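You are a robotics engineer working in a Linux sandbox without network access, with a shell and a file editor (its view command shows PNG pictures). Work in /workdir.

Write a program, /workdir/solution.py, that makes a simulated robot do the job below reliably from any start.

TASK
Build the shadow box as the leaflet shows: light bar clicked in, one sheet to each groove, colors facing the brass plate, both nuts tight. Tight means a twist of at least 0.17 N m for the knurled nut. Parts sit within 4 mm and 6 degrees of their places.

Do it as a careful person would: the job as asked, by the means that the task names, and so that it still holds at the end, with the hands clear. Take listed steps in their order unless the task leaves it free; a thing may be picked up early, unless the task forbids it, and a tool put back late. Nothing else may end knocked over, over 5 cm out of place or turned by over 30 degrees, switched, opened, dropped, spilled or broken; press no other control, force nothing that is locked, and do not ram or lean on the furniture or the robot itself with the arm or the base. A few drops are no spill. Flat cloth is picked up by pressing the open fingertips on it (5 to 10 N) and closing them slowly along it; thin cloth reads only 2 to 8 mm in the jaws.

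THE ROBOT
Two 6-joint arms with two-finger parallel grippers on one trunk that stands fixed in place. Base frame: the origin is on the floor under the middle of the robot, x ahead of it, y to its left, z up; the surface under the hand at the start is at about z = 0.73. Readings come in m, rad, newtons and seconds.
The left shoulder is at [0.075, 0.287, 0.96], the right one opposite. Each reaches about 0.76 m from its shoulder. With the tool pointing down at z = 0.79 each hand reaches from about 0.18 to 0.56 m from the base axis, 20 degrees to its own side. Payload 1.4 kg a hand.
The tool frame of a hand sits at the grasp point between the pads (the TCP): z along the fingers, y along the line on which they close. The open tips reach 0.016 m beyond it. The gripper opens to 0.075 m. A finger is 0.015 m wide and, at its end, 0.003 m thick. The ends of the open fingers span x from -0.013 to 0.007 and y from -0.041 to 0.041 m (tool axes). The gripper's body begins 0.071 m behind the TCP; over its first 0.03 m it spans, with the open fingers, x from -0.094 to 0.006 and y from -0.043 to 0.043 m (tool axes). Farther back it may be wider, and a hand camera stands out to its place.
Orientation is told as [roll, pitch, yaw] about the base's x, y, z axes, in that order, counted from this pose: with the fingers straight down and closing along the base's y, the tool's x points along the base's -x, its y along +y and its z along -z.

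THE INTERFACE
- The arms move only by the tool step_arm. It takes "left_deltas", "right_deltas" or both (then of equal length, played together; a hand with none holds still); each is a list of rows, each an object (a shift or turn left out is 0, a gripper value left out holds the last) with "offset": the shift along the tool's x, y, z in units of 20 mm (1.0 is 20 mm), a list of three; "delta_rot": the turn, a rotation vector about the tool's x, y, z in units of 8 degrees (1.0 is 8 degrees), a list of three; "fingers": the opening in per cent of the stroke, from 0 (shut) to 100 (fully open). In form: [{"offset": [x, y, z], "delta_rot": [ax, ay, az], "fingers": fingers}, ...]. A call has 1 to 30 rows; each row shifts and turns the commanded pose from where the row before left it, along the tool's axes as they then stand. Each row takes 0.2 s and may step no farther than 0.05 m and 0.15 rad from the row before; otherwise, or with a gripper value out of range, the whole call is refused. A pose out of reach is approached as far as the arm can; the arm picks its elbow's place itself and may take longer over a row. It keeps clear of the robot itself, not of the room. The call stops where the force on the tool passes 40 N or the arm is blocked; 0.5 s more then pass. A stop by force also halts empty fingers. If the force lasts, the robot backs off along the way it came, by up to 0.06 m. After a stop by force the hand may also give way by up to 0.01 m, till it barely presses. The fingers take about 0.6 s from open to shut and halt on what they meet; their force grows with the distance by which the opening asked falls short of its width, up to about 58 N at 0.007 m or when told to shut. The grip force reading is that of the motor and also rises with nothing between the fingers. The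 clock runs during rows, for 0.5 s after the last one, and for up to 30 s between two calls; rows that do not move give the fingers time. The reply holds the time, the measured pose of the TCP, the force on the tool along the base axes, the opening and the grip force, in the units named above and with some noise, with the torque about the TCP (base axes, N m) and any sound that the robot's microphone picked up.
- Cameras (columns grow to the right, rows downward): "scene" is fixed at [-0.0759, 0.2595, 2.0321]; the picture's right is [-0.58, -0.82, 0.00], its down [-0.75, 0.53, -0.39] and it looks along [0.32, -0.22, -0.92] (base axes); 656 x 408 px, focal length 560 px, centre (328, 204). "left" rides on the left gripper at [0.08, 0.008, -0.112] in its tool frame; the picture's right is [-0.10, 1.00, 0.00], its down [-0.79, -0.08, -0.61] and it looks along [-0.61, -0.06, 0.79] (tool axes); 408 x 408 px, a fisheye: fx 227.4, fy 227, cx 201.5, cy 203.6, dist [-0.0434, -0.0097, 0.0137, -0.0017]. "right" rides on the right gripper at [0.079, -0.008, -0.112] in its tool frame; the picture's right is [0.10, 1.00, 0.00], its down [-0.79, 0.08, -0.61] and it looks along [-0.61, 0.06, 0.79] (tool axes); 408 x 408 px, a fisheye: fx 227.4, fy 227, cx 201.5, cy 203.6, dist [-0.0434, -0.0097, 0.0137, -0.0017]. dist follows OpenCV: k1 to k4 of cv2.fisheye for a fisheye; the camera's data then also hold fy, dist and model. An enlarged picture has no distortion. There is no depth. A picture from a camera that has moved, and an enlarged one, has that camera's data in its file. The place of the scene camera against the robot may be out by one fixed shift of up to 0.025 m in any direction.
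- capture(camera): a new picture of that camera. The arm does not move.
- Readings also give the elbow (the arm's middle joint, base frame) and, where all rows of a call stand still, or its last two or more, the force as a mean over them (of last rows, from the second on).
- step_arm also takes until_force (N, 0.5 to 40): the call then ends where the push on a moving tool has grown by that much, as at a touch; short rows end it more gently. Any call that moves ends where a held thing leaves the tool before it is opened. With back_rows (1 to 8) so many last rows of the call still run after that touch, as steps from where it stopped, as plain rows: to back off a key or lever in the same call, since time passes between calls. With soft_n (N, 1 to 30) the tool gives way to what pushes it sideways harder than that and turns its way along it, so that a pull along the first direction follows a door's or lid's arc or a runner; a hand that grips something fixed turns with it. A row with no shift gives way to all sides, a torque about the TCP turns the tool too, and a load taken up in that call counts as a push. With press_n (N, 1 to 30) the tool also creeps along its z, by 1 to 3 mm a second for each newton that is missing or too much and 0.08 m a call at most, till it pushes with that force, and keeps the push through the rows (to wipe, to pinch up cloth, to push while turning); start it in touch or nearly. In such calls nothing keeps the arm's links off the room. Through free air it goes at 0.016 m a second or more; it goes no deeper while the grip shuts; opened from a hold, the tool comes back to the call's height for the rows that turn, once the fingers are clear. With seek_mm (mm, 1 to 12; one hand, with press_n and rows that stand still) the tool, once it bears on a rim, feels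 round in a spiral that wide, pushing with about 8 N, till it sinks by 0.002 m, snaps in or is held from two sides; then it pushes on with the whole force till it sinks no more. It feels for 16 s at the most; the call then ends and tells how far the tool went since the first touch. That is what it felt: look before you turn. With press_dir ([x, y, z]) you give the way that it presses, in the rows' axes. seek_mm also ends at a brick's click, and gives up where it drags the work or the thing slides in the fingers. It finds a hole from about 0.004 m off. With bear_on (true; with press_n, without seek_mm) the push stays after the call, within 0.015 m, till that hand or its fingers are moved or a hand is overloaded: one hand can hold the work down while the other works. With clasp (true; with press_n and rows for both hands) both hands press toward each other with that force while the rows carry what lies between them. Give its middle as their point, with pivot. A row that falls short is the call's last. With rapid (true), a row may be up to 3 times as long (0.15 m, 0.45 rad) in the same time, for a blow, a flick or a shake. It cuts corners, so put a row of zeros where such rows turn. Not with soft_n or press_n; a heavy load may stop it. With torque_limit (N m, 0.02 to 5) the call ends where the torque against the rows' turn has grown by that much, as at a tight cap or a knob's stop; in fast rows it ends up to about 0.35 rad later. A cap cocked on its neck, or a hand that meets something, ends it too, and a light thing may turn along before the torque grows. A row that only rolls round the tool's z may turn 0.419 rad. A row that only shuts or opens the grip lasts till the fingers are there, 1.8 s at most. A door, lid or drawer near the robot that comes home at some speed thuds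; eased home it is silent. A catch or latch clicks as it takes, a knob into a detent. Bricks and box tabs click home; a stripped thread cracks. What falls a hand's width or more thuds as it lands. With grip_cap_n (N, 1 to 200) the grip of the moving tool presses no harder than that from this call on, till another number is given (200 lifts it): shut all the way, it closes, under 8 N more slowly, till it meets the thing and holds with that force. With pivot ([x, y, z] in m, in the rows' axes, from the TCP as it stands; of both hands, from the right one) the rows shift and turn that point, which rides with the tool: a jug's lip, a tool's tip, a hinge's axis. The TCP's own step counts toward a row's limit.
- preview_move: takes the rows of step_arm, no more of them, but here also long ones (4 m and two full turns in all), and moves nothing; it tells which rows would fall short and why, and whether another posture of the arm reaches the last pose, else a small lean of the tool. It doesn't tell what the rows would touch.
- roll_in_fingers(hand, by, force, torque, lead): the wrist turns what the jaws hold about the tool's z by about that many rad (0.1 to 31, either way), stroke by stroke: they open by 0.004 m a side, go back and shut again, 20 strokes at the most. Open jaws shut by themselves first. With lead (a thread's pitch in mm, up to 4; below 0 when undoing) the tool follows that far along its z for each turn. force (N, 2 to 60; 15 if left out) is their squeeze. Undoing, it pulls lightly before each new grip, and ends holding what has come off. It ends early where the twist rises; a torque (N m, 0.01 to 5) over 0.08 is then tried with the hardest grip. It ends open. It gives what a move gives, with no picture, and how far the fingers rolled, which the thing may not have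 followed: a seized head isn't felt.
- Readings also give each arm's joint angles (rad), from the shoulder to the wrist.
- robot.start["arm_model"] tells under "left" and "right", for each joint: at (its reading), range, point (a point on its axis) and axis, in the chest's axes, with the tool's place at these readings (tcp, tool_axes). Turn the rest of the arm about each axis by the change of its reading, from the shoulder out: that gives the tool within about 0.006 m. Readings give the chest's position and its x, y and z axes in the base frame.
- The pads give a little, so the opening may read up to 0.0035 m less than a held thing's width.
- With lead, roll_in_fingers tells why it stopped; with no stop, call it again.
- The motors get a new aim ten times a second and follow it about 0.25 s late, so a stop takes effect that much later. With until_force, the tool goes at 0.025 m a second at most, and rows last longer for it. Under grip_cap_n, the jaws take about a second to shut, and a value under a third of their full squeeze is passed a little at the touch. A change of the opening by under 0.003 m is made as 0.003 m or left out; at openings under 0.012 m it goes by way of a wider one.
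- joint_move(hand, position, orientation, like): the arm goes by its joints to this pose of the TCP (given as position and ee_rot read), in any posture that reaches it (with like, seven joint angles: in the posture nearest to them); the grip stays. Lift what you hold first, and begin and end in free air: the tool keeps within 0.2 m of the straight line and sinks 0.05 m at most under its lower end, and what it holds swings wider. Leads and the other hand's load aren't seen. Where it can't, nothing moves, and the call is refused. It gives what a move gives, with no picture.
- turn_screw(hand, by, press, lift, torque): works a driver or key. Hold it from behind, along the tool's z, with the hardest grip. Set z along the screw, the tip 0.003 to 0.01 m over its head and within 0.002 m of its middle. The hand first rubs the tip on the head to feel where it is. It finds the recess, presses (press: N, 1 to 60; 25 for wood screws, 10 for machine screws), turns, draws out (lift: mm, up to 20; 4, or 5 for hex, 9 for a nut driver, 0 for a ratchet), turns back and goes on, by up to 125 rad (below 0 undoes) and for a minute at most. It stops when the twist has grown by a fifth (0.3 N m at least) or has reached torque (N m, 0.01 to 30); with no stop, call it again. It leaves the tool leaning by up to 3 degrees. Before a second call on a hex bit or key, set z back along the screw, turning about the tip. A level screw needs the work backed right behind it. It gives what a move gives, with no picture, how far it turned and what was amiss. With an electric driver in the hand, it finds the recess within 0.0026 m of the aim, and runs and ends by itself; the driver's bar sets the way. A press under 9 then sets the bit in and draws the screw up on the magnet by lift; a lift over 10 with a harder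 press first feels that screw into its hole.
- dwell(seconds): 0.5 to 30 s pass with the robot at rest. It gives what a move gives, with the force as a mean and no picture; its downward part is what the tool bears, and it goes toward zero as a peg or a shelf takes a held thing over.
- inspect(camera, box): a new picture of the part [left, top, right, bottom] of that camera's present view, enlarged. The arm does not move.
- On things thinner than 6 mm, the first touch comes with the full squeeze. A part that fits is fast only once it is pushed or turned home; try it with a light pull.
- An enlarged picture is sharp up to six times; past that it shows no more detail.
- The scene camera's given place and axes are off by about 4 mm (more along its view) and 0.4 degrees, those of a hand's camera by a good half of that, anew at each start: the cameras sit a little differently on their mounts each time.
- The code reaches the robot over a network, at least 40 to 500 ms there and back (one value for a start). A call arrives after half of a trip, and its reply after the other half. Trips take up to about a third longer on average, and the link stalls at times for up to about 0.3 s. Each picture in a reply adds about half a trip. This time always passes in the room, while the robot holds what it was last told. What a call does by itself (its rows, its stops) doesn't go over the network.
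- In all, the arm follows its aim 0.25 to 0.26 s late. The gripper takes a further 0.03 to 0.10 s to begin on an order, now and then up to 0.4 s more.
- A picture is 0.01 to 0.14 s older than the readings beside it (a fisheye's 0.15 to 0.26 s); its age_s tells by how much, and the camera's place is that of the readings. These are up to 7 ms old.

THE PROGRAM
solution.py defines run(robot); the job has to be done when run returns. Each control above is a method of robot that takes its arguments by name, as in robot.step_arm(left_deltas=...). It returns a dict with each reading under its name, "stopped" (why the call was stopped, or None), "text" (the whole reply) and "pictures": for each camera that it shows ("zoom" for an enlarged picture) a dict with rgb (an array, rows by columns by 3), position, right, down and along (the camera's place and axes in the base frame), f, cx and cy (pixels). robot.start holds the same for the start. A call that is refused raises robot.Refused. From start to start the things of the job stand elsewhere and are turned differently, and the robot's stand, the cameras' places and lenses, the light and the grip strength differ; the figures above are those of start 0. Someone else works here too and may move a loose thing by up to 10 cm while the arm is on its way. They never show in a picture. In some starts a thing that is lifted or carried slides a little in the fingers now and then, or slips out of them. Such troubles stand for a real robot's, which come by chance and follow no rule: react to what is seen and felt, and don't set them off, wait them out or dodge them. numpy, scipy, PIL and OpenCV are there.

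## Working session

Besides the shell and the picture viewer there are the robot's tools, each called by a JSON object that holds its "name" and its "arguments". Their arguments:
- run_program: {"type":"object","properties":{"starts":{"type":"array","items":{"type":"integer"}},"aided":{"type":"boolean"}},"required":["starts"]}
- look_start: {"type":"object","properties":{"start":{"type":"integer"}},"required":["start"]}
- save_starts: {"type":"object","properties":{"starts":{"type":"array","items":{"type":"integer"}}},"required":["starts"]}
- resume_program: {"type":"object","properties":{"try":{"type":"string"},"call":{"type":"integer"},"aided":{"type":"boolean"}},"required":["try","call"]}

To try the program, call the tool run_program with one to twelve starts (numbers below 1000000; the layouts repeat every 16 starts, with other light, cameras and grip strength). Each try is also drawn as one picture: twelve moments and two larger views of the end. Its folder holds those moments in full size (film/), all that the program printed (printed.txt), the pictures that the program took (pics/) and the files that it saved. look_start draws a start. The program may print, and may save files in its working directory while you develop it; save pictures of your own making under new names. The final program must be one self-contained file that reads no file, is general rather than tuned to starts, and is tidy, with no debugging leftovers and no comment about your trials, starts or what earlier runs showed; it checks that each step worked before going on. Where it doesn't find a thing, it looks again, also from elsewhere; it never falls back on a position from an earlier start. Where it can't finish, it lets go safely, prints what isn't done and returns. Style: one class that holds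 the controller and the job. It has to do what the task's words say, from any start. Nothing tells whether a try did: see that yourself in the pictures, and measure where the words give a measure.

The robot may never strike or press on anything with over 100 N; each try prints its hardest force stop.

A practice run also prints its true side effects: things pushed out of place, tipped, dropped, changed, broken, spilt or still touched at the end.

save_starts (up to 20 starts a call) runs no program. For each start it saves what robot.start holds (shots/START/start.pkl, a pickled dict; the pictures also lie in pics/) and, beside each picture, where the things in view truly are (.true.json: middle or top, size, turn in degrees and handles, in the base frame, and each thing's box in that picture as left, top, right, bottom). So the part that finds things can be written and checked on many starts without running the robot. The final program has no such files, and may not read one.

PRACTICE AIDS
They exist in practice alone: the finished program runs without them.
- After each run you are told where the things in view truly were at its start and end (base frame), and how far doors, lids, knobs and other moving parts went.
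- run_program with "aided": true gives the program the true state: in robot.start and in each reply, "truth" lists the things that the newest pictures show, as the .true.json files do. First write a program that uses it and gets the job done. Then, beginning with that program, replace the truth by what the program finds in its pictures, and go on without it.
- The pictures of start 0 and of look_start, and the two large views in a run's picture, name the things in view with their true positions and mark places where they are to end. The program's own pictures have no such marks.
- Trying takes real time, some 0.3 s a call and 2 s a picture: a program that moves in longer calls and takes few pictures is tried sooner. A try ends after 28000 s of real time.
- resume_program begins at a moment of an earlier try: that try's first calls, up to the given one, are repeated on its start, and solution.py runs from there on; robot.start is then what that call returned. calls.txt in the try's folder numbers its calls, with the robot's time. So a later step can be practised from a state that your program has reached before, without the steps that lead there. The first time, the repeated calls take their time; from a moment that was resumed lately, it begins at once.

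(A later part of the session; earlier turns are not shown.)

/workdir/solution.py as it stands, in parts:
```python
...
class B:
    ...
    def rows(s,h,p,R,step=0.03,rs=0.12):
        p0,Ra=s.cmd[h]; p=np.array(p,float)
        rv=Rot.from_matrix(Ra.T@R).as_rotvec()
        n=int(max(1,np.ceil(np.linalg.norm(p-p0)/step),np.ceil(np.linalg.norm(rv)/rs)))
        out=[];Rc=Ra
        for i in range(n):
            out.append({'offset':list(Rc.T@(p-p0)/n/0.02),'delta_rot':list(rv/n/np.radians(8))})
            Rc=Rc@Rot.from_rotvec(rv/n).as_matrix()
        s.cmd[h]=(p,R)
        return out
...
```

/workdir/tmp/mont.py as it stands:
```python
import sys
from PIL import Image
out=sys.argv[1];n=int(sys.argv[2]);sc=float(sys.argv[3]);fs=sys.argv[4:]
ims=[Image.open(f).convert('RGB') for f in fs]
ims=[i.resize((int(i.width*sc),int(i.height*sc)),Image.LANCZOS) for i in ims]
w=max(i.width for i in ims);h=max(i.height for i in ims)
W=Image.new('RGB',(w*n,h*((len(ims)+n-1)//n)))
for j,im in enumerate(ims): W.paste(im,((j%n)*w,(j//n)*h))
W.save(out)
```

```bash
cd /workdir; d=$(ls -d runs/* | tail -1); cat $d/printed.txt; ls $d/pics | wc -l; head -20 $d/calls.txt | cut -c1-200
```

```text
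None
right t 0.0 p [ 0.306  -0.3005  0.9764] err mm [0. 0. 0.] deg [0. 0. 0.] F [-0.3, 0.7, 0.0] T [0.0, -0.02, -0.02] q [0.0, 0.065, 0.0, 1.773, 1.3, 1.573, -0.005] None ['scene', 'right', 'left'] 0.0s
right t 0.8 p [ 0.306  -0.3005  0.9764] err mm [0. 0. 0.] deg [0. 0. 0.] F [-0.7, -0.4, 0.0] T [0.02, 0.02, 0.03] q [0.0, 0.065, 0.0, 1.773, 1.3, 1.573, -0.005] None [] 0.5s
right t 1.8 p [ 0.306  -0.3005  0.9764] err mm [0. 0. 0.] deg [0. 0. 0.] F [1.4, 0.3, -0.5] T [0.0, 0.05, 0.0] q [0.0, 0.065, 0.0, 1.773, 1.3, 1.573, -0.005] None [] 0.5s
right t 2.7 p [ 0.306  -0.3005  0.9764] err mm [0. 0. 0.] deg [0. 0. 0.] F [0.1, 0.0, -0.2] T [0.01, 0.0, 0.03] q [0.0, 0.065, 0.0, 1.773, 1.3, 1.573, -0.005] None [] 0.5s
t: 2.7
left_position: [0.3349, 0.2086, 0.9765]
left_ee_rot: [-0.009, -0.003, 0.0]
left_force: [-0.7, 1.0, -0.2]
left_mean force: [-0.24, 0.07, 0.0]
left_torque: [0.01, -0.01, 0.03]
left_finger_gap: 0.0749
left_grip_force: 0.0
left_joint angles: [0.276, 0.222, 0.0, 1.592, 1.323, 1.564, 0.274]
left_elbow: [0.1349, 0.2791, 1.2171]
right_position: [0.306, -0.3005, 0.9764]
right_ee_rot: [-0.002, -0.005, 0.005]
right_force: [0.1, 0.0, -0.2]
right_mean force: [0.15, 0.52, 0.09]
right_torque: [0.01, 0.0, 0.03]
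right_finger_gap: 0.0749
right_grip_force: 0.0
right_joint angles: [0.0, 0.065, 0.0, 1.773, 1.3, 1.573, -0.005]
right_elbow: [0.097, -0.2999, 1.2231]
right joints allow a turn about the tool's z of: [2.094, -2.094]
chest position: [0.0001, 0.0001, 0.9599]
chest axes: [[1.0, 0.0, 0.0], [0.0, 1.0, 0.0], [0.0, 0.0, 1.0]]
left t 4.5 p [0.3295 0.327  0.9948] err mm [-0.5 -3.  -5.2] deg [-0.12  0.69  0.23] F [0.6, -0.7, -0.7] T [0.0, -0.03, -0.01] q [-0.087, 0.175, 0.0, 1.578, 1.401, 1.569, -0.084] None [] 0.9s
right t 5.9 p [ 0.3575 -0.2915  1.0007] err mm [-2.5 -1.5  0.7] deg [ 0.  -0.4  0. ] F [-3.5, 0.7, -1.3] T [-0.03, -0.04, 0.03] q [0.024, 0.265, 0.0, 1.44, 1.429, 1.571, 0.026] None [] 0.7s
cap 0.6524899005889893
right t 7.2 p [ 0.3579 -0.2915  1.0008] err mm [-2.1 -1.5  0.8] deg [ 0.   -0.52  0.  ] F [-2.7, -1.1, -2.2] T [0.02, -0.02, 0.04] q [0.024, 0.265, 0.0, 1.44, 1.429, 1.571, 0.026] None [] 0.6s
right t 8.1 p [ 0.3579 -0.2915  1.0008] err mm [-2.1 -1.5  0.8] deg [ 0.   -0.52  0.  ] F [-2.1, -0.3, -0.8] T [0.01, -0.04, 0.0] q [0.026, 0.265, 0.0, 1.438, 1.429, 1.571, 0.026] None [] 0.6s
right t 10.5 p [ 0.373  -0.0748  0.9875] err mm [ -7.  -64.8   7.5] deg [ 0.8  -0.29  0.12] F [-1.6, -0.5, -1.1] T [0.06, -0.01, 0.03] q [0.559, 0.614, 0.0, 0.988, 1.525, 1.562, 0.557] None [] 1.5s
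zoom 0.5912525653839111
right t 12.1 p [ 0.3732 -0.0745  0.9874] err mm [ -6.8 -64.5   7.4] deg [  0.93 -30.4   -0.13] F [-1.0, -0.6, -0.5] T [0.02, 0.04, 0.03] q [0.56, 0.614, 0.0, 0.988, 1.525, 1.562, 0.557] None [] 0.6s
right t 16.0 p [ 0.3745 -0.0739  0.9795] err mm [ -5.5 -63.9  -0.5] deg [  0.43 -29.11  -0.4 ] F [1.6, 1.7, 0.6] T [0.0, 0.06, -0.02] q [0.855, 0.229, 0.0, 1.672, 0.888, 1.944, -0.775] None [] 2.0s
right t 18.8 p [ 0.3749 -0.0747  0.9813] err mm [ -5.1 -64.7   1.3] deg [ -0.1  -29.45  -0.34] F [0.3, 0.1, -0.9] T [-0.01, -0.04, -0.03] q [0.892, 0.098, 0.0, 1.895, 0.81, 1.965, -1.789] None [] 1.6s
right t 20.1 p [ 0.3749 -0.0744  0.9813] err mm [ -6.1 -64.4   1.3] deg [ -0.11 -29.52   0.05] F [0.1, -0.5, -0.2] T [0.03, -0.01, -0.01] q [0.892, 0.098, 0.0, 1.895, 0.81, 1.965, -1.794] None [] 0.6s
right t 21.0 p [ 0.3754 -0.075   0.9814] err mm [ -6.6 -65.    1.4] deg [ -0.21 -29.46   0.03] F [-1.0, 1.9, 0.7] T [0.01, 0.01, -0.03] q [0.89, 0.098, 0.0, 1.895, 0.808, 1.965, -1.796] None [] 0.5s
right t 22.0 p [ 0.3762 -0.0755  0.9814] err mm [ -6.8 -65.5   1.4] deg [ -0.21 -29.46   0.03] F [0.4, 0.7, 0.7] T [0.01, 0.02, 0.0] q [0.888, 0.098, 0.0, 1.895, 0.808, 1.965, -1.799] None [] 0.5s
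right t 22.9 p [ 0.3767 -0.0764  0.9811] err mm [ -8.3 -66.4   1.1] deg [-3.300e-01 -2.945e+01  1.000e-02] F [-0.6, -0.5, -1.3] T [0.0, -0.01, -0.04] q [0.885, 0.098, 0.0, 1.895, 0.808, 1.965, -1.801] None [] 0.6s
right t 23.9 p [ 0.3785 -0.0761  0.9842] err mm [ -8.5 -66.1   4.2] deg [-1.400e-01 -2.972e+01 -1.000e-02] F [0.0, -0.3, -1.5] T [0.02, -0.03, -0.01] q [0.881, 0.098, 0.0, 1.887, 0.81, 1.965, -1.806] None [] 0.5s
right t 24.8 p [ 0.3785 -0.0761  0.9843] err mm [ -7.5 -66.1   4.3] deg [ -0.15 -29.72  -0.07] F [-1.2, -1.0, -0.8] T [0.01, -0.02, -0.05] q [0.881, 0.098, 0.0, 1.887, 0.81, 1.965, -1.806] None [] 0.5s
right t 25.7 p [ 0.3783 -0.0753  0.9843] err mm [ -6.7 -65.3   4.3] deg [ -0.09 -29.75   0.  ] F [0.9, 0.5, 0.2] T [-0.01, 0.0, 0.01] q [0.883, 0.098, 0.0, 1.887, 0.81, 1.965, -1.805] None [] 0.5s
right t 26.6 p [ 0.378  -0.0749  0.9841] err mm [ -6.  -64.9   4.1] deg [ -0.06 -29.75   0.12] F [0.0, 0.8, -0.6] T [0.02, -0.02, -0.03] q [0.885, 0.098, 0.0, 1.887, 0.812, 1.965, -1.805] None [] 0.5s
right t 27.6 p [ 0.3774 -0.0746  0.984 ] err mm [ -4.6 -64.6   4. ] deg [ -0.03 -29.75   0.23] F [0.3, 1.8, -0.2] T [-0.01, -0.01, 0.05] q [0.887, 0.098, 0.0, 1.887, 0.81, 1.965, -1.805] None [] 0.5s
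right t 28.5 p [ 0.3764 -0.0742  0.9832] err mm [ -3.6 -64.2   3.2] deg [ -0.09 -29.64   0.19] F [0.2, 0.9, -0.1] T [-0.02, -0.01, 0.0] q [0.89, 0.098, 0.0, 1.89, 0.812, 1.965, -1.801] None [] 0.6s
left t 32.0 p [0.3597 0.3182 0.9481] err mm [-0.3 -1.8 -1.9] deg [-0.11  0.4  -0.62] F [2.3, 0.6, 1.8] T [-0.03, 0.02, -0.03] q [-0.204, 0.145, 0.0, 1.798, 1.206, 1.571, 1.356] None [] 2.0s
left t 38.5 p [0.3598 0.3221 0.9485] err mm [-0.2  2.1 -1.5] deg [-0.    0.52  0.91] F [3.2, 0.6, 1.5] T [0.02, 0.03, 0.01] q [0.073, 0.127, 0.0, 1.815, 1.208, 1.571, -1.484] None [] 3.7s
24
1 0.8 s step_arm
2 1.8 s step_arm
3 2.7 s step_arm
4 4.5 s step_arm
5 4.7 s capture
6 5.9 s step_arm
7 6.1 s capture
8 7.2 s step_arm
9 8.1 s step_arm
10 10.5 s step_arm
11 10.7 s capture
12 11.1 s inspect
13 12.1 s step_arm
14 12.3 s capture
15 16.0 s step_arm
16 16.2 s capture
17 18.8 s step_arm
18 19.1 s capture
19 20.1 s step_arm
20 21.0 s step_arm
```

```bash
cd /workdir; d=$(ls -d runs/* | tail -1); ls $d/pics/*.png; python3 tmp/mont.py tmp/m.png 4 1.2 $(ls $d/pics/*.png | grep -v 000_)
```

```text
runs/004_start14/pics/000_left.png
runs/004_start14/pics/000_right.png
runs/004_start14/pics/000_scene.png
runs/004_start14/pics/005_left.png
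runs/004_start14/pics/008_right.png
runs/004_start14/pics/012_right.png
runs/004_start14/pics/013_zoom.png
runs/004_start14/pics/016_right.png
runs/004_start14/pics/018_right.png
runs/004_start14/pics/021_right.png
runs/004_start14/pics/035_left.png
runs/004_start14/pics/038_left.png
```

View /workdir/tmp/m.png

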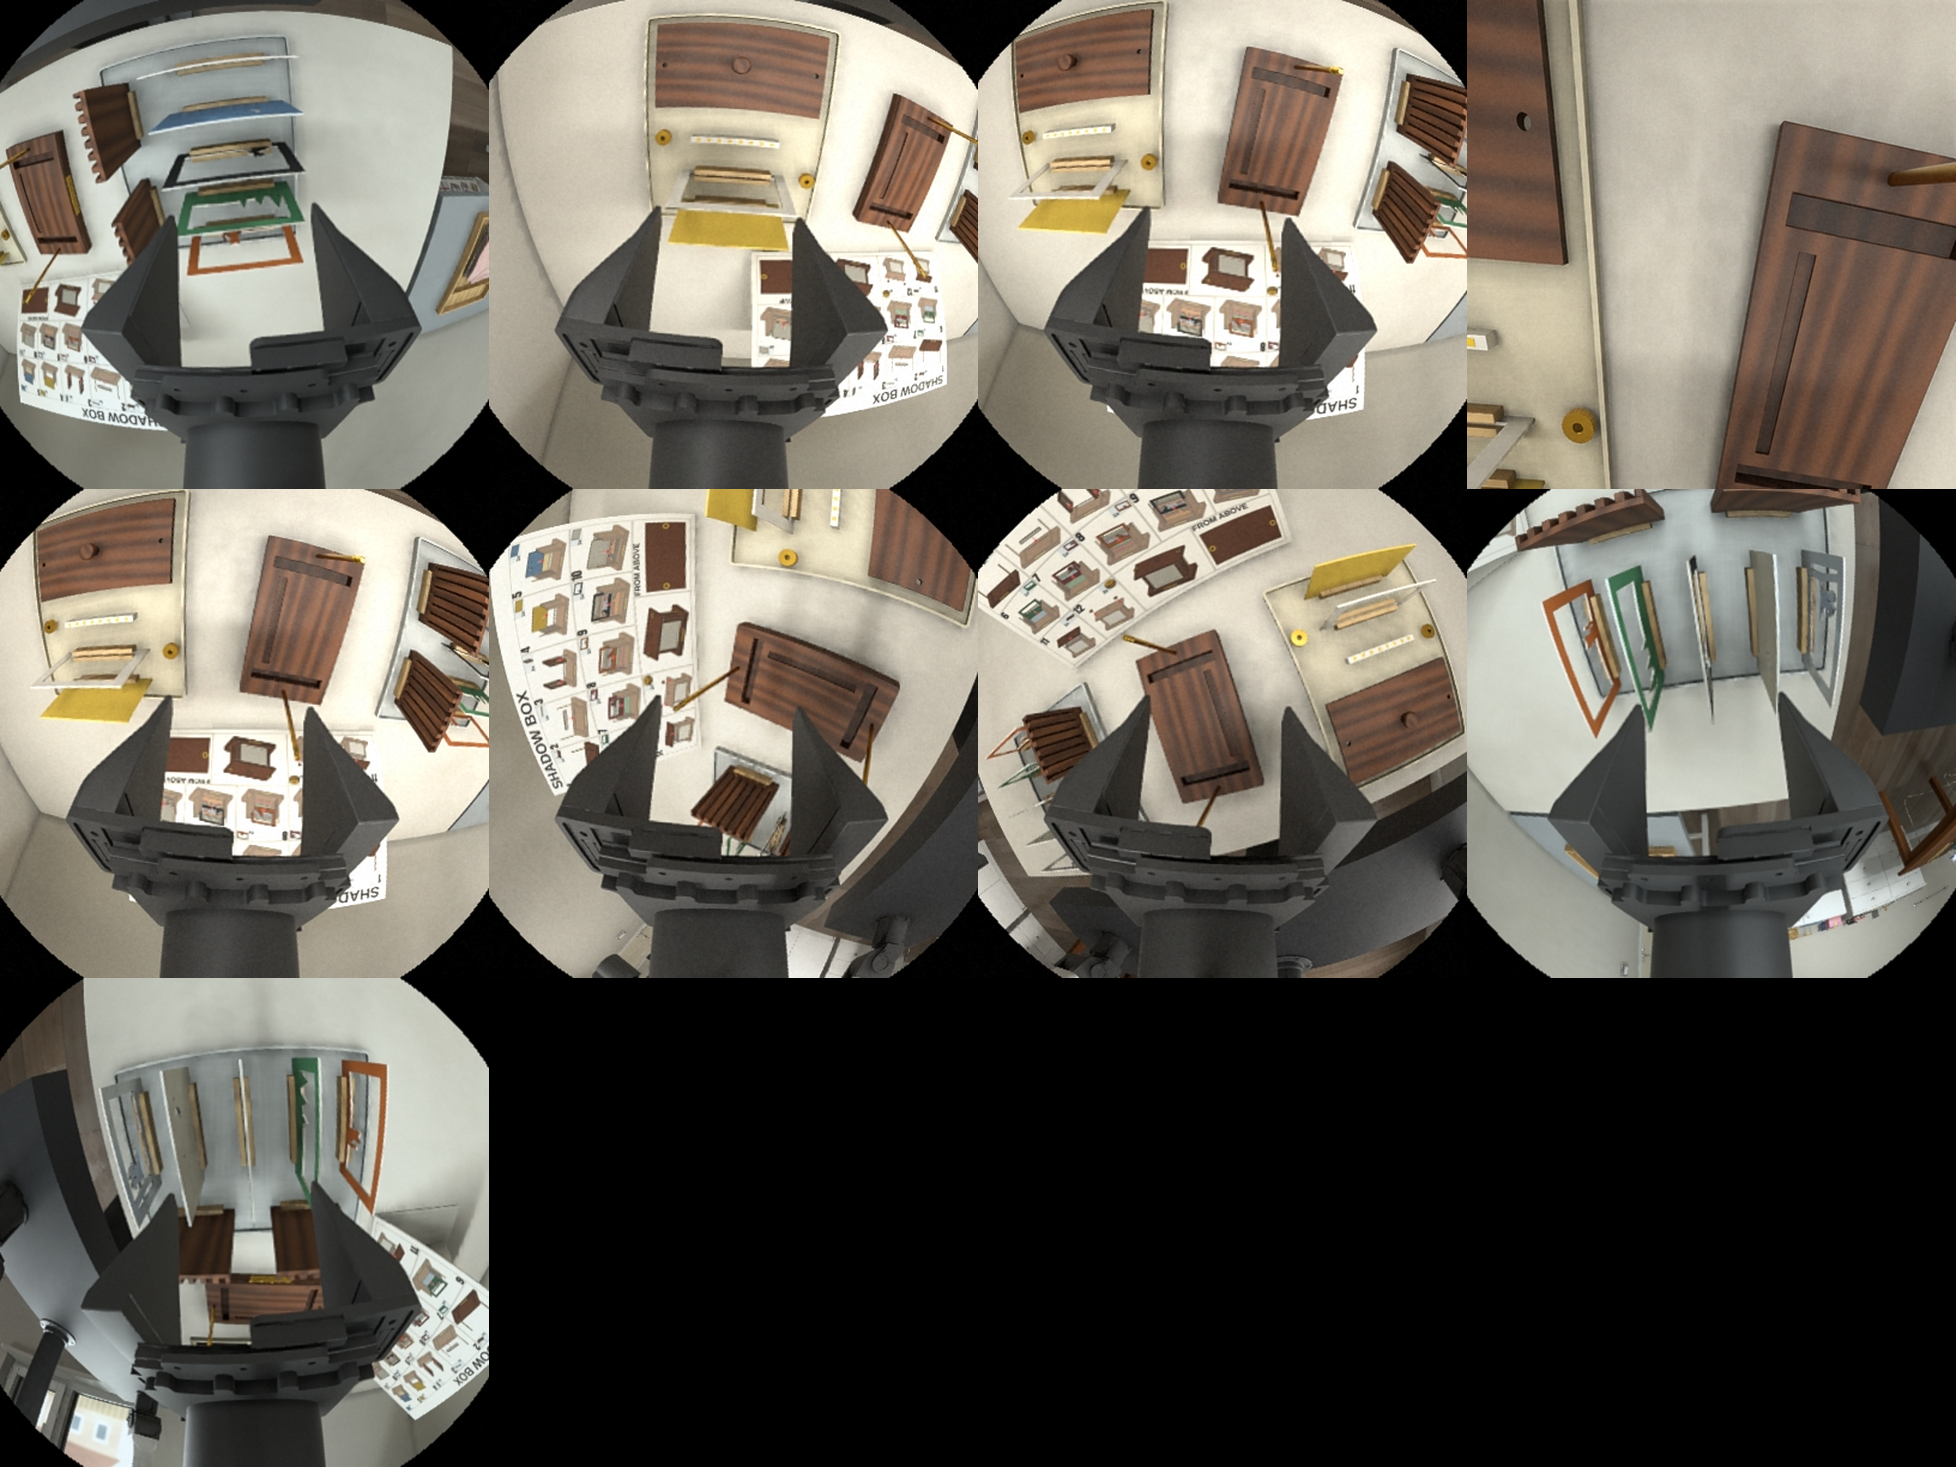

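```bash
cd /workdir; cat > dev/kin.py <<'E'
import numpy as np
from scipy.spatial.transform import Rotation as Rot
R0=np.diag([-1.,1,-1])
def ori(yaw=0,pitch=0,roll=0): return Rot.from_euler('xyz',[roll,pitch,yaw],degrees=True).as_matrix()@R0
def rotv(v): return Rot.from_rotvec(v).as_matrix()
def poe(m,q):
    R=np.eye(3);t=np.zeros(3)
    for i in range(7):
        a=np.array(m['axis'][i]);p=np.array(m['point'][i])
        if not a.any(): continue
        Q=rotv(a/np.linalg.norm(a)*(q[i]-m['at'][i]))
        t=t+R@(p-Q@p);R=R@Q
    return R@np.array(m['tcp'])+t+[0,0,.96],R@np.array(m['tool_axes']).T
E
cat > tmp/k.py <<'E'
import sys;sys.path.insert(0,'dev')
from kin import *
import pickle
np.set_printoptions(precision=4,suppress=True)
for i in (0,5):
  s=pickle.load(open(f'shots/{i}/start.pkl','rb'))
  for h in('left','right'):
    m=s['arm_model'][h];q=np.array([0,0,0,np.pi/2,np.pi/2,np.pi/2,0])
    R=np.eye(3);t=np.zeros(3)
    print(h)
    for j in range(7):
        a=np.array(m['axis'][j]);p=np.array(m['point'][j])
        if not a.any(): continue
        print('  ',j,R@p+t,R@a)
        Q=rotv(a/np.linalg.norm(a)*(q[j]-m['at'][j]))
        t=t+R@(p-Q@p);R=R@Q
    print(poe(m,q)[0],poe(m,q)[1].ravel())
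    P=s['pictures'][h];Rt=Rot.from_euler('xyz',s[h+'_ee_rot']).as_matrix()@R0
    print('cam',Rt.T@(P['position']-s[h+'_position']),Rt.T@P['right'],Rt.T@P['down'],Rt.T@P['along'],P['f'],P['cx'],P['cy'],P['dist'])
E
python3 tmp/k.py; python3 - <<'E'
import pickle,numpy as np
np.set_printoptions(precision=4,suppress=True)
from scipy.spatial.transform import Rotation as Rot
R0=np.diag([-1.,1,-1])
for i in range(16):
    s=pickle.load(open(f'/workdir/shots/{i}/start.pkl','rb'))
    h='right'
    P=s['pictures'][h];Rt=Rot.from_euler('xyz',s[h+'_ee_rot']).as_matrix()@R0
    print(i,Rt.T@(P['position']-s[h+'_position']),Rt.T@P['along'],P['f'],P['cx'],P['cy'],P['dist'],P['rgb'].shape)
E
```

```text
left
   0 [ 0.06    0.3    -0.0409] [ 0.  0. -1.]
   1 [0.08 0.3  0.  ] [-0.  1.  0.]
   3 [0.08   0.2999 0.264 ] [-0.  1.  0.]
   4 [0.325 0.3   0.324] [-0.  1.  0.]
   5 [0.3645 0.3    0.2499] [ 1.      0.     -0.0002]
   6 [0.325  0.3    0.2147] [ 0.0002 -0.      1.    ]
[0.2809 0.3    1.0437] [-1.     -0.     -0.0002 -0.      1.      0.      0.0001  0.     -1.    ]
cam [ 0.0803  0.0075 -0.1122] [-0.0975  0.9952 -0.0002] [-0.7863 -0.0772 -0.613 ] [-0.6102 -0.0596  0.79  ] 227.4 201.5 203.6 [-0.0434 -0.0097  0.0137 -0.0017]
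right
   0 [ 0.06   -0.3    -0.0409] [0. 0. 1.]
   1 [ 0.08   -0.2999  0.    ] [-0.  1.  0.]
   3 [ 0.08  -0.3    0.264] [-0.  1.  0.]
   4 [ 0.325 -0.3    0.324] [-0.  1.  0.]
   5 [ 0.3645 -0.3     0.25  ] [-1.     -0.      0.0002]
   6 [ 0.325  -0.3     0.2147] [-0.0002  0.     -1.    ]
[ 0.281  -0.3     1.0437] [-1.     -0.0001 -0.0002 -0.0001  1.      0.      0.0002  0.     -1.    ]
cam [ 0.0792 -0.0079 -0.1114] [0.0979 0.9952 0.0004] [-0.7867  0.0777 -0.6125] [-0.6096  0.0596  0.7906] 227.4 201.5 203.6 [-0.0434 -0.0097  0.0137 -0.0017]
left
   0 [ 0.06    0.3    -0.0409] [ 0.  0. -1.]
   1 [0.08 0.3  0.  ] [-0.0001  0.9999  0.    ]
   3 [0.08  0.3   0.264] [-0.0001  0.9999 -0.    ]
   4 [0.325  0.3    0.3239] [-0.0001  0.9999 -0.    ]
   5 [0.3645 0.3001 0.2499] [ 1.      0.0001 -0.0002]
   6 [0.325  0.3    0.2146] [ 0.0001 -0.0001  1.    ]
[0.2809 0.3    1.0437] [-1.     -0.0001 -0.0001 -0.0001  1.      0.0001  0.0001  0.     -1.    ]
cam [ 0.0792  0.0087 -0.1126] [-0.1008  0.9949  0.    ] [-0.7873 -0.0798 -0.6114] [-0.6082 -0.0616  0.7913] 227.4 201.5 203.6 [-0.0434 -0.0097  0.0137 -0.0017]
right
   0 [ 0.06   -0.3    -0.0409] [0. 0. 1.]
   1 [ 0.08 -0.3   0.  ] [-0.  1.  0.]
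   3 [ 0.08   -0.2999  0.264 ] [-0.  1. -0.]
   4 [ 0.325 -0.3    0.324] [-0.  1. -0.]
   5 [ 0.3645 -0.3     0.25  ] [-1.     -0.      0.0001]
   6 [ 0.325  -0.3     0.2147] [ 0.  0. -1.]
[ 0.281  -0.3     1.0437] [-1.     -0.0001  0.     -0.0001  1.      0.     -0.      0.     -1.    ]
cam [ 0.0799 -0.0079 -0.1115] [ 0.0956  0.9954 -0.0002] [-0.787   0.0754 -0.6123] [-0.6095  0.0588  0.7906] 227.4 201.5 203.6 [-0.0434 -0.0097  0.0137 -0.0017]
0 [ 0.0792 -0.0079 -0.1114] [-0.6096  0.0596  0.7906] 227.4 201.5 203.6 [-0.0434 -0.0097  0.0137 -0.0017] (408, 408, 3)
1 [ 0.0792 -0.0077 -0.1119] [-0.6097  0.0603  0.7903] 227.4 201.5 203.6 [-0.0434 -0.0097  0.0137 -0.0017] (408, 408, 3)
2 [ 0.079  -0.0075 -0.1115] [-0.6087  0.0594  0.7912] 227.4 201.5 203.6 [-0.0434 -0.0097  0.0137 -0.0017] (408, 408, 3)
3 [ 0.0795 -0.0076 -0.1114] [-0.6102  0.0605  0.7898] 227.4 201.5 203.6 [-0.0434 -0.0097  0.0137 -0.0017] (408, 408, 3)
4 [ 0.0791 -0.0079 -0.1118] [-0.6085  0.061   0.7911] 227.4 201.5 203.6 [-0.0434 -0.0097  0.0137 -0.0017] (408, 408, 3)
5 [ 0.0799 -0.0079 -0.1115] [-0.6095  0.0588  0.7906] 227.4 201.5 203.6 [-0.0434 -0.0097  0.0137 -0.0017] (408, 408, 3)
6 [ 0.0797 -0.008  -0.1116] [-0.6104  0.0592  0.7899] 227.4 201.5 203.6 [-0.0434 -0.0097  0.0137 -0.0017] (408, 408, 3)
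7 [ 0.0799 -0.0072 -0.1115] [-0.6083  0.0593  0.7914] 227.4 201.5 203.6 [-0.0434 -0.0097  0.0137 -0.0017] (408, 408, 3)
8 [ 0.0795 -0.0077 -0.1117] [-0.6105  0.0607  0.7898] 227.4 201.5 203.6 [-0.0434 -0.0097  0.0137 -0.0017] (408, 408, 3)
9 [ 0.0794 -0.0081 -0.1114] [-0.6105  0.0596  0.7898] 227.4 201.5 203.6 [-0.0434 -0.0097  0.0137 -0.0017] (408, 408, 3)
10 [ 0.0794 -0.0076 -0.1116] [-0.6087  0.0602  0.791 ] 227.4 201.5 203.6 [-0.0434 -0.0097  0.0137 -0.0017] (408, 408, 3)
11 [ 0.0792 -0.0081 -0.1115] [-0.6102  0.06    0.7899] 227.4 201.5 203.6 [-0.0434 -0.0097  0.0137 -0.0017] (408, 408, 3)
12 [ 0.0799 -0.0078 -0.1111] [-0.6094  0.0598  0.7906] 227.4 201.5 203.6 [-0.0434 -0.0097  0.0137 -0.0017] (408, 408, 3)
13 [ 0.0792 -0.0075 -0.112 ] [-0.608   0.0587  0.7918] 227.4 201.5 203.6 [-0.0434 -0.0097  0.0137 -0.0017] (408, 408, 3)
14 [ 0.0796 -0.0079 -0.1118] [-0.6094  0.0616  0.7904] 227.4 201.5 203.6 [-0.0434 -0.0097  0.0137 -0.0017] (408, 408, 3)
15 [ 0.0795 -0.008  -0.1114] [-0.6093  0.0608  0.7906] 227.4 201.5 203.6 [-0.0434 -0.0097  0.0137 -0.0017] (408, 408, 3)
```

```bash
cd /workdir; cat > dev/lib0.py <<'E'
import numpy as np, time, pickle
from scipy.spatial.transform import Rotation as Rot
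np.set_printoptions(precision=4,suppress=True,linewidth=200)
R0=np.diag([-1.,1,-1])
def ori(yaw=0,pitch=0,roll=0): return Rot.from_euler('xyz',[roll,pitch,yaw],degrees=True).as_matrix()@R0
def rotv(v): return Rot.from_rotvec(v).as_matrix()
def rz(a): return rotv([0,0,a])
LO=np.array([-2.583,-1.536,0.035,-1.536,0.035,-2.059]);HI=np.array([3.019,2.059,3.054,1.536,3.107,2.059])
def ik(h,p,R):
    s=1 if h=='left' else -1
    W=np.array(p)-0.1663*R[:,2]-0.044*R[:,0]-[0.06,0.3*s,0.96]
    az=np.arctan2(W[1],W[0])
    th,a,b=Rot.from_matrix(rz(-az)@R@R0).as_euler('YXZ')
    r=np.hypot(W[0],W[1])-0.02+0.074*np.sin(th);z=W[2]+0.074*np.cos(th)
    L1,L2,off=0.264,np.hypot(.245,.06),np.arctan2(.06,.245)
    c=(r*r+z*z-L1*L1-L2*L2)/(2*L1*L2)
    if abs(c)>1: return None
    e=np.arccos(c);q2=np.arctan2(r,z)-np.arctan2(L2*np.sin(e),L1+L2*np.cos(e));q4=e+off
    return np.array([-s*az,q2,q4,th+np.pi-q2-q4,s*a+np.pi/2,s*b])
def margin(h,p,R):
    q=ik(h,p,R)
    return -1 if q is None else min((q-LO).min(),(HI-q).min())
def fish(P,X):
    c=(np.atleast_2d(X)-P['position'])@np.array([P['right'],P['down'],P['along']]).T
    if 'dist' not in P: return np.c_[P['cx']+P['f']*c[:,0]/c[:,2],P['cy']+P['f']*c[:,1]/c[:,2]]
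    r=np.hypot(c[:,0],c[:,1])+1e-12;t=np.arctan2(r,c[:,2]);k=P['dist']
    d=t*(1+k[0]*t**2+k[1]*t**4+k[2]*t**6+k[3]*t**8)/r
    return np.c_[P['cx']+P['f']*c[:,0]*d,P['cy']+P['fy']*c[:,1]*d]
LOG=open('log.txt','w')
def say(*a): print(*a,file=LOG,flush=True)
class B:
    def __init__(s,robot):
        s.robot=robot; s.r=robot.start; s.cmd={h:s.pose(h) for h in('left','right')}; s.log=[]
        s.mount={}
        for h in s.cmd:
            P=dict(robot.start['pictures'][h]) if h in robot.start['pictures'] else robot.capture(camera=h)['pictures'][h];p,R=s.pose(h)
            P['position']=R.T@(P['position']-p)
            for k in('right','down','along'):P[k]=R.T@P[k]
            s.mount[h]=P
    def pose(s,h): return np.array(s.r[h+'_position']),Rot.from_euler('xyz',s.r[h+'_ee_rot']).as_matrix()@R0
    def rows(s,h,p,R,step=0.03,rs=0.12):
        p0,Ra=s.cmd[h]; p=np.array(p,float)
        rv=Rot.from_matrix(Ra.T@R).as_rotvec()
        n=int(max(1,np.ceil(np.linalg.norm(p-p0)/step),np.ceil(np.linalg.norm(rv)/rs)))
        out=[];Rc=Ra
        for i in range(n):
            out.append({'offset':list(Rc.T@(p-p0)/n/0.02),'delta_rot':list(rv/n/np.radians(8))})
            Rc=Rc@Rot.from_rotvec(rv/n).as_matrix()
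            if margin(h,p0+(p-p0)*(i+1)/n,Rc)<0.01:
                say('UNREACHABLE',h,p,i,n,ik(h,p0+(p-p0)*(i+1)/n,Rc));return []
        s.cmd[h]=(p,R)
        return out
    def go(s,h,p,R,step=0.03,rs=0.12,**k):
        rows=s.rows(h,p,R,step,rs)
        t=time.time()
        for i in range(0,len(rows),30):
            s.r=s.robot.step_arm(**{h+'_deltas':rows[i:i+30]},**k)
        s.rep(h,time.time()-t)
        return bool(rows)
    def grip(s,h,mm,n=1,**k):
        s.r=s.robot.step_arm(**{h+'_deltas':[{'fingers':mm/0.75}]*n},**k)
        say('grip',h,mm,s.r[h+'_finger_gap'],s.r[h+'_grip_force'],s.r['stopped'])
    def rep(s,h,dt=0):
        p,R=s.pose(h);c=s.cmd[h]
        say(h,'t',s.r['t'],'p',p,'err mm',np.round((p-c[0])*1e3,1),'deg',np.round(np.degrees(Rot.from_matrix(R@c[1].T).as_rotvec()),2),'F',s.r[h+'_force'],'T',s.r[h+'_torque'],'q',s.r[h+'_joint angles'],s.r['stopped'],'%.1fs'%dt)
    def shot(s,cam,box=None,tag=''):
        r=s.robot.capture(camera=cam) if box is None else s.robot.inspect(camera=cam,box=box)
        p=r['pictures'][cam if box is None else 'zoom']
        s.log.append(dict(cam=cam,box=box,pic=p,tag=tag,truth=r.get('truth'),r={k:v for k,v in s.r.items() if k not in('pictures',)}))
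        return p
    def look(s,h,pts,m=12,tag=''):
        p,R=s.pose(h);u=fish(s.mount[h],(np.array(pts)-p)@R)
        lo=np.clip(u.min(0)-m,0,408);hi=np.clip(u.max(0)+m,0,408)
        try: return s.shot(h,[int(lo[0]),int(lo[1]),int(hi[0]),int(hi[1])],tag)
        except s.robot.Refused as e: say('refused',e)
    def save(s): pickle.dump(s.log,open('log.pkl','wb'))
def corners(t):
    a=np.radians(t['yaw']);sz=np.array(t['size'])/2
    return np.array([[i,j,k] for i in(-1,1) for j in(-1,1) for k in(-1,1)])*sz@rz(a).T+t['centre']
E
cat > dev/e2.py <<'E'
def run(robot):
    b=B(robot)
    T={}
    for t in robot.start['truth']: T.setdefault(t['name'],t)
    pl=T['shadow box plinth'];c=np.array(pl['centre'])
    rng=np.random.default_rng(int(c[0]*1000))
    for h,s in(('left',1),('right',-1)):
        b.go(h,[0.3,0.33*s,1.0],ori(0,-10))
    for h,s in(('right',-1),('left',1)):
        k=0
        while k<22:
            R=ori(rng.uniform(-50,100)*-s,rng.uniform(-60,10),rng.uniform(-25,25))
            p=np.array([rng.uniform(0.2,0.46),s*rng.uniform(-0.03,0.3),rng.uniform(0.94,1.03)])
            if margin(h,p,R)<0.05: continue
            u=fish(b.mount[h],(corners(pl)-p)@R)
            if u[:,1].max()>215 or u.min()<45 or u[:,0].max()>365: continue
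            if not b.go(h,p,R): continue
            k+=1
            b.look(h,corners(pl),8,'plinth')
            b.shot(h,tag='fish')
        b.go(h,[0.3,0.33*s,1.0],ori(0,-10))
    b.save()
E
cat dev/lib0.py dev/e2.py > solution.py
```

```text
(no output)
```

{"name": "run_program", "arguments": {"starts": [14], "aided": true}}

```text
start 14: the program ran to its end; ended at 123 s after 136 calls; force stops 0; side effects: none; picture: runs/005_start14/film.png
truly, at the start (base frame, m): shadow box plinth middle [0.379, -0.006, 0.813], turned 175.0 degrees; grooved side middle [0.284, 0.189, 0.801], turned -89.0 degrees; grooved side middle [0.434, 0.192, 0.801], turned -89.0 degrees; rabbit paper-cut middle [0.359, 0.323, 0.791], turned -89.0 degrees; cat paper-cut middle [0.483, 0.326, 0.791], turned -89.0 degrees; squirrel paper-cut middle [0.235, 0.32, 0.791], turned -89.0 degrees; fir paper-cut middle [0.421, 0.324, 0.791], turned -89.0 degrees; moon paper-cut middle [0.296, 0.322, 0.791], turned -89.0 degrees; front pane middle [0.433, -0.289, 0.791], turned -90.0 degrees; back board middle [0.483, -0.289, 0.791], turned -90.0 degrees; shadow box lid middle [0.271, -0.289, 0.753], turned -90.0 degrees; light bar middle [0.378, -0.289, 0.744], turned -90.0 degrees; knurled nut middle [0.43, -0.178, 0.742], turned 145.0 degrees; knurled nut middle [0.378, -0.39, 0.742], turned 90.0 degrees; woodwork tray middle [0.354, -0.289, 0.742], turned -90.0 degrees; paper-cut tray middle [0.357, 0.285, 0.742], turned -89.0 degrees
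truly, at the end (base frame, m): shadow box plinth middle [0.379, -0.006, 0.813], turned 175.0 degrees; grooved side middle [0.284, 0.189, 0.801], turned -89.0 degrees; grooved side middle [0.434, 0.192, 0.801], turned -89.0 degrees; rabbit paper-cut middle [0.359, 0.323, 0.791], turned -89.0 degrees; cat paper-cut middle [0.483, 0.326, 0.791], turned -89.0 degrees; squirrel paper-cut middle [0.235, 0.32, 0.791], turned -89.0 degrees; fir paper-cut middle [0.421, 0.324, 0.791], turned -89.0 degrees; moon paper-cut middle [0.296, 0.322, 0.791], turned -89.0 degrees; front pane middle [0.433, -0.289, 0.791], turned -90.0 degrees; back board middle [0.483, -0.289, 0.791], turned -90.0 degrees; shadow box lid middle [0.271, -0.289, 0.753], turned -90.0 degrees; light bar middle [0.378, -0.289, 0.744], turned -90.0 degrees; knurled nut middle [0.43, -0.178, 0.742], turned 145.0 degrees; knurled nut middle [0.378, -0.39, 0.742], turned 90.0 degrees; paper-cut tray middle [0.357, 0.285, 0.742], turned -89.0 degrees; woodwork tray middle [0.354, -0.289, 0.742], turned -90.0 degrees
```

```bash
cd /workdir; d=$(ls -d runs/* | tail -1); cut -c1-190 $d/log.txt | head -14;  python3 tmp/mont.py tmp/m.png 6 0.8 $(ls $d/pics/*zoom.png | awk 'NR%2==0' | head -24)
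```

```text
left t 1.6 p [0.3013 0.33   0.9997] err mm [ 1.3  0.  -0.3] deg [0.51 0.6  0.26] F [1.6, -0.3, 0.9] T [0.01, -0.03, 0.02] q [-0.11, -0.091, 0.0, 1.819, 1.251, 1.562, -0.106] None 1.2s
right t 2.9 p [ 0.3002 -0.3297  1.0001] err mm [0.2 0.3 0.1] deg [-0.51  0.49 -0.2 ] F [2.6, 1.5, 1.6] T [-0.03, 0.0, 0.01] q [-0.112, -0.098, 0.0, 1.824, 1.251, 1.56, -0.106] None 0.8s
right t 5.8 p [ 0.3845 -0.1811  0.9703] err mm [-1.1 -2.6  0.1] deg [-0.64 -0.15 -0.69] F [-2.6, -0.9, -1.3] T [-0.06, 0.0, -0.01] q [0.138, 0.264, 0.0, 1.609, 1.162, 0.923, -0.911] None 1.9
right t 8.0 p [ 0.3995 -0.294   0.9552] err mm [-0.2 -1.5  0.8] deg [-0.69  0.01 -0.16] F [2.5, -0.9, 0.2] T [-0.01, 0.08, -0.02] q [-0.291, 0.216, 0.0, 1.799, 1.08, 0.672, -1.344] None 1.0s
right t 10.8 p [ 0.2199 -0.2471  0.9521] err mm [ 4.3 -0.6  3. ] deg [ 0.17 -0.61  0.29] F [1.5, -1.3, 2.2] T [0.04, 0.05, 0.07] q [-0.185, -0.766, 0.0, 2.503, 1.031, 0.855, -0.981] None 1.4
right t 13.2 p [ 0.3231 -0.2252  1.0055] err mm [-1.1 -0.4  0.1] deg [ 0.67  0.03 -0.46] F [-2.8, -0.6, -1.5] T [0.02, -0.01, 0.0] q [0.023, -0.021, 0.0, 1.778, 1.365, 0.902, -1.433] None 1.
right t 16.0 p [ 0.3015 -0.2959  0.996 ] err mm [ 0.3 -0.1 -0.1] deg [-0.45  0.14  0.35] F [0.2, 0.4, -0.4] T [-0.06, 0.01, -0.05] q [-0.398, -0.611, 0.0, 2.382, 0.757, 0.756, -0.913] None 1
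right t 18.6 p [ 0.3933 -0.1911  0.988 ] err mm [-1.  -0.6  0.9] deg [ 0.66 -0.49 -0.67] F [-3.5, 0.7, -1.8] T [-0.02, 0.0, -0.02] q [0.164, -0.023, 0.0, 1.885, 0.836, 1.033, -1.033] None 1.
right t 22.0 p [ 0.2078 -0.0647  0.9625] err mm [2.1 1.9 3. ] deg [ 0.71 -0.57  0.47] F [-0.3, -1.5, -0.8] T [0.08, 0.05, 0.06] q [1.079, -0.466, 0.0, 2.37, 0.583, 1.881, 0.853] None 1.8s
right t 24.8 p [ 0.3627 -0.1295  0.9965] err mm [-1.1  0.4 -0.8] deg [ 0.14 -0.55 -0.39] F [-2.5, -1.4, -2.4] T [0.02, -0.03, -0.02] q [0.538, -0.017, 0.0, 1.815, 0.84, 1.538, -0.316] None 1
right t 27.4 p [ 0.4232 -0.182   0.98  ] err mm [-2.1  0.5  0.2] deg [-0.29 -0.41 -0.31] F [-3.8, 1.0, -1.3] T [-0.05, -0.03, -0.06] q [0.11, 0.264, 0.0, 1.587, 1.07, 0.864, -1.169] None 1.2
right t 30.0 p [ 0.3719 -0.2249  1.0274] err mm [ 4.3  1.  -1.1] deg [ 0.17 -0.2   0.11] F [-0.1, -0.7, -1.1] T [0.0, -0.01, 0.03] q [0.195, -0.11, 0.0, 1.777, 0.99, 1.351, -0.574] None 1.2s
right t 32.6 p [ 0.2846 -0.0945  0.9859] err mm [-0.5  0.9 -0.8] deg [-0.3   0.31  0.05] F [1.2, 0.8, 0.9] T [-0.05, 0.04, 0.02] q [0.901, -0.347, 0.0, 2.224, 0.564, 1.787, -0.291] None 1.1s
right t 35.3 p [ 0.4103 -0.2183  0.9746] err mm [-2.  -1.6 -0.2] deg [-0.26 -0.66 -0.47] F [-2.4, 0.6, -1.5] T [-0.03, 0.0, -0.05] q [0.084, 0.122, 0.0, 1.751, 0.949, 1.04, -1.014] None 1.1s
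```

View /workdir/tmp/m.png

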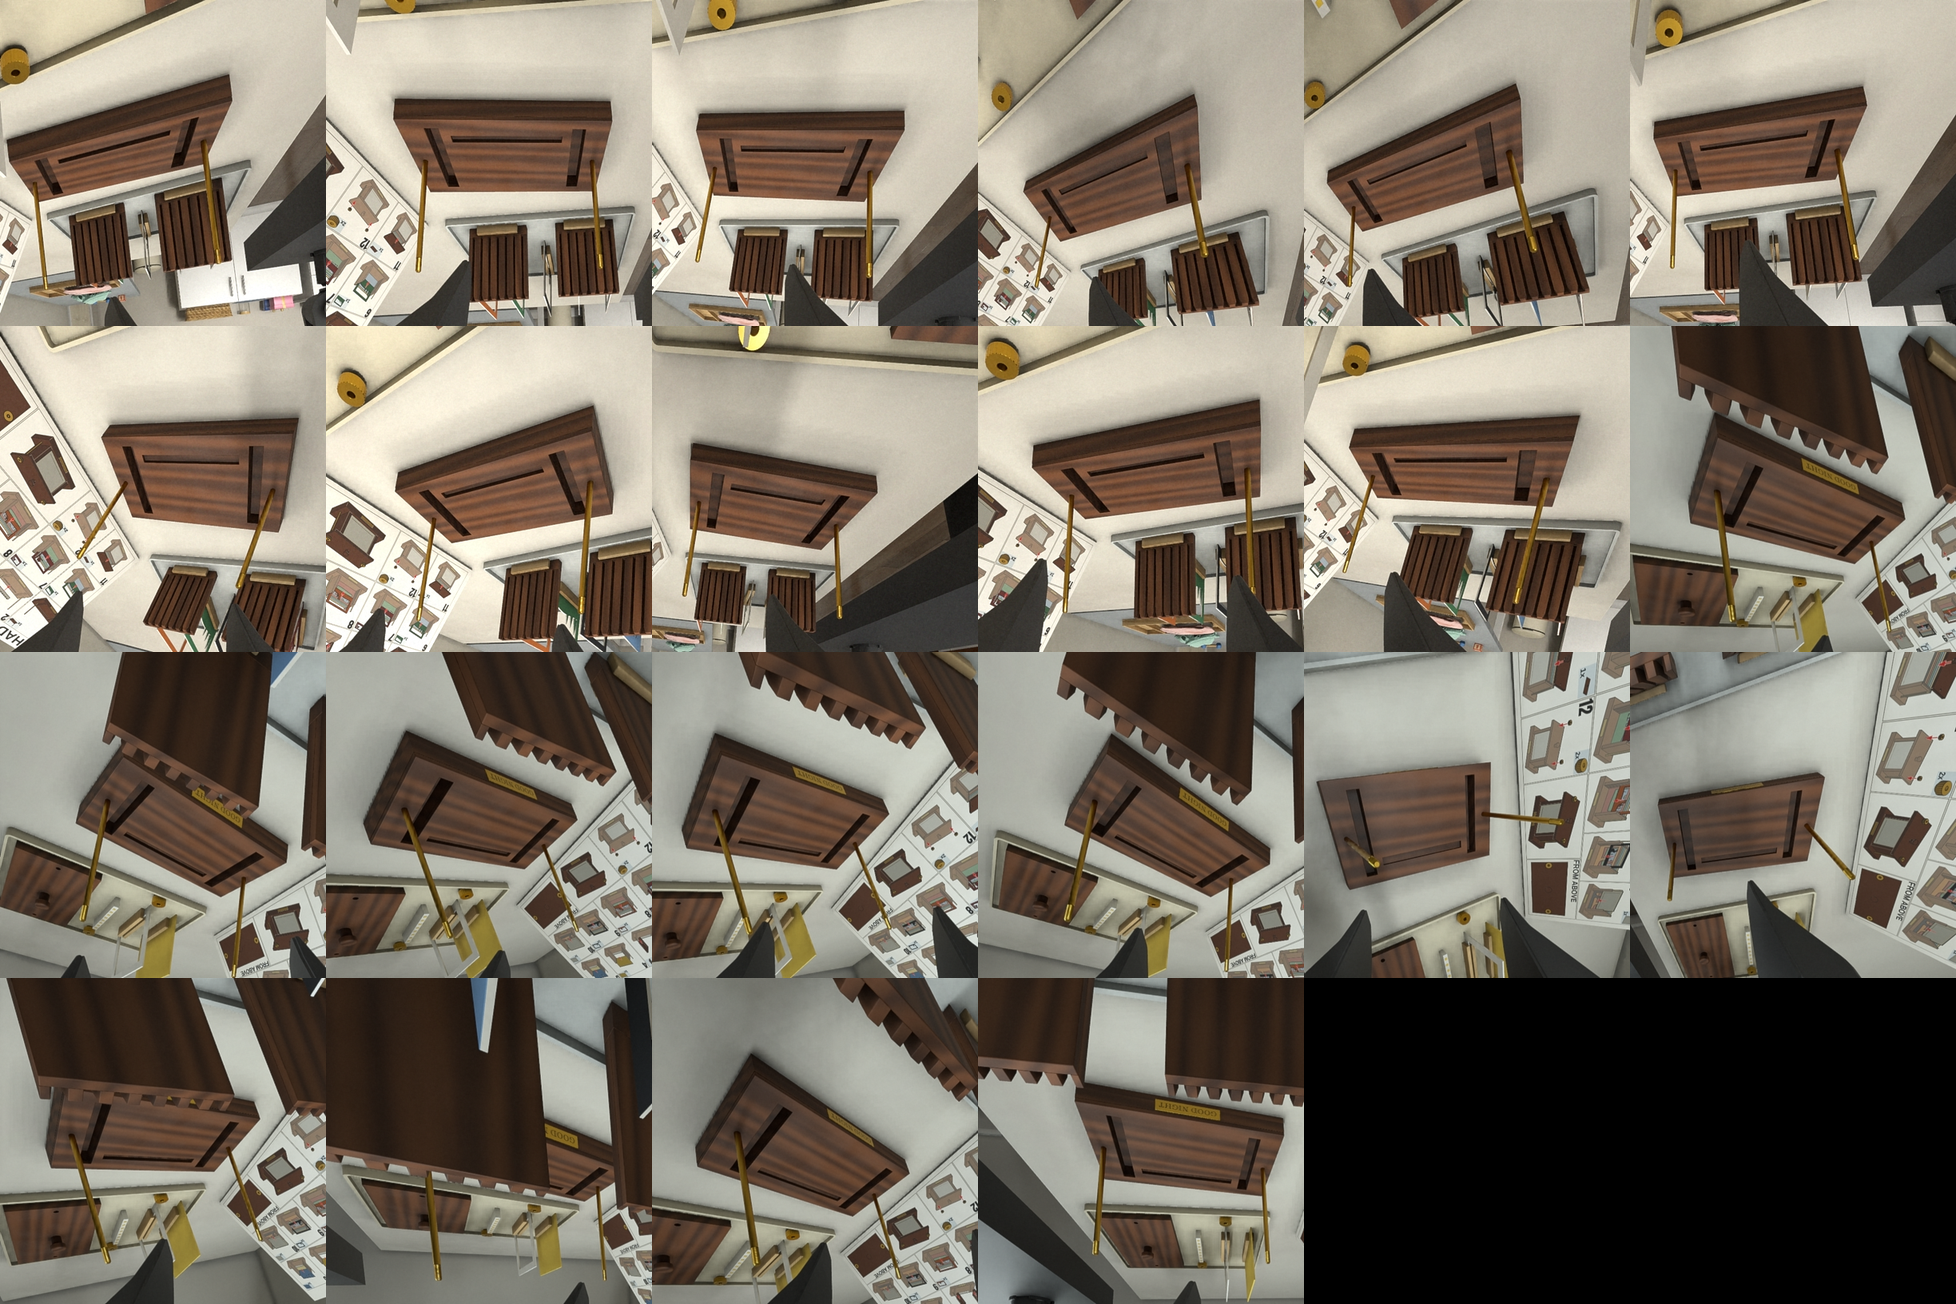

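```bash
cd /workdir; cat > dev/e3.py <<'E'
def aim(b,h,target,cam,rng=None):
    """tool pose whose camera stands at cam and sees target at picture row ~120"""
    best=None
    M=b.mount[h];v=M['along']-0.35*M['down'];v/=np.linalg.norm(v)
    d=np.array(target)-cam;d/=np.linalg.norm(d)
    Ra=Rot.align_vectors([d],[v])[0].as_matrix()
    for a in np.radians(np.arange(0,360,5)):
        R=rotv(d*a)@Ra;p=cam-R@M['position'];m=margin(h,p,R)
        if m>0.05 and p[2]>0.91:
            sc=min(m,.3)-R[2,2]
            if best is None or sc>best[0]: best=(sc,p,R)
    return best
def view(b,h,target,cam,size,tag):
    r=aim(b,h,target,np.array(cam,float))
    if r is None: say('no view',tag);return
    p0,Ra=b.cmd[h]
    if not b.go(h,r[1],r[2]):
        b.go(h,[0.3,0.3*(1 if h=='left' else -1),1.0],ori(0,-10))
        if not b.go(h,r[1],r[2]): return
    b.shot(h,tag='fish')
    for sz in size:
        b.look(h,np.array([[i,j,k] for i in(-1,1) for j in(-1,1) for k in(-1,1)])*sz/2+target,6,tag)
def run(robot):
    b=B(robot)
    for h,s in(('left',1),('right',-1)):
        b.go(h,[0.3,0.33*s,1.0],ori(0,-10))
    S=np.array([.284,.189,.867])
    view(b,'left',S,S+[0,-0.005,0.17],[np.array([.1,.02,.01]),np.array([.04,.02,.01])],'side top')
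    view(b,'left',S,S+[-0.12,-0.02,0.12],[np.array([.1,.02,.01])],'side top2')
    view(b,'left',S-[0,0,.066],S+[-0.03,-0.13,0.1],[np.array([.1,.02,.13])],'side face')
    view(b,'left',S-[0,0,.066],S+[0.0,0.14,0.12],[np.array([.1,.02,.13])],'side back')
    Q=np.array([.235,.32,.791])
    view(b,'left',Q,Q+[-0.12,0,0.2],[np.array([.01,.15,.11])],'squirrel')
    view(b,'left',Q+[.06,0,-.05],Q+[.06,0.13,0.2],[np.array([.04,.15,.02])],'rack')
    b.go('left',[0.3,0.33,1.0],ori(0,-10))
    view(b,'right',S,S+[0.0,-0.2,0.1],[np.array([.1,.02,.01]),np.array([.04,.02,.01])],'side top3')
    N=np.array([.378,-.39,.742])
    view(b,'right',N,N+[-0.03,0,0.27],[np.array([.03,.03,.02])],'nut')
    view(b,'right',N,N+[-0.15,-0.1,0.22],[np.array([.03,.03,.02])],'nut2')
    L=np.array([.378,-.289,.744])
    view(b,'right',L,L+[-0.1,-0.05,0.25],[np.array([.02,.12,.02])],'bar')
    D=np.array([.271,-.289,.753])
    view(b,'right',D,D+[-0.03,0,0.27],[np.array([.124,.224,.02]),np.array([.03,.03,.03])],'lid')
    view(b,'right',D,D+[-0.1,-0.2,0.22],[np.array([.124,.224,.02]),np.array([.03,.03,.03])],'lid2')
    F=np.array([.433,-.289,.791])
    view(b,'right',F,F+[-0.2,0,0.2],[np.array([.01,.15,.11])],'pane')
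    Rd=np.array([.279,.003,.89])
    view(b,'right',Rd,Rd+[-0.05,-0.12,0.1],[np.array([.03,.03,.04])],'rod')
    b.go('right',[0.3,-0.33,1.0],ori(0,-10))
    # fingers of the left hand from the right camera
    b.go('left',[0.33,0.08,1.0],ori(0,0));b.grip('left',10)
    T=np.array([0.33,0.08,1.04])
    view(b,'right',T,T+[0,-0.25,0.02],[np.array([.2,.1,.16])],'fingers')
    b.go('left',[0.33,0.08,1.0],ori(-90,0))
    view(b,'right',T,T+[0,-0.25,0.02],[np.array([.14,.1,.16]),np.array([.04,.04,.12])],'fingers')
    for g in(75,40,20,10,2,0):
        b.grip('left',g);b.shot('left',[130,130,270,270],'own%d'%g)
    b.save()
E
cat dev/lib0.py dev/e3.py > solution.py
```

```text
(no output)
```

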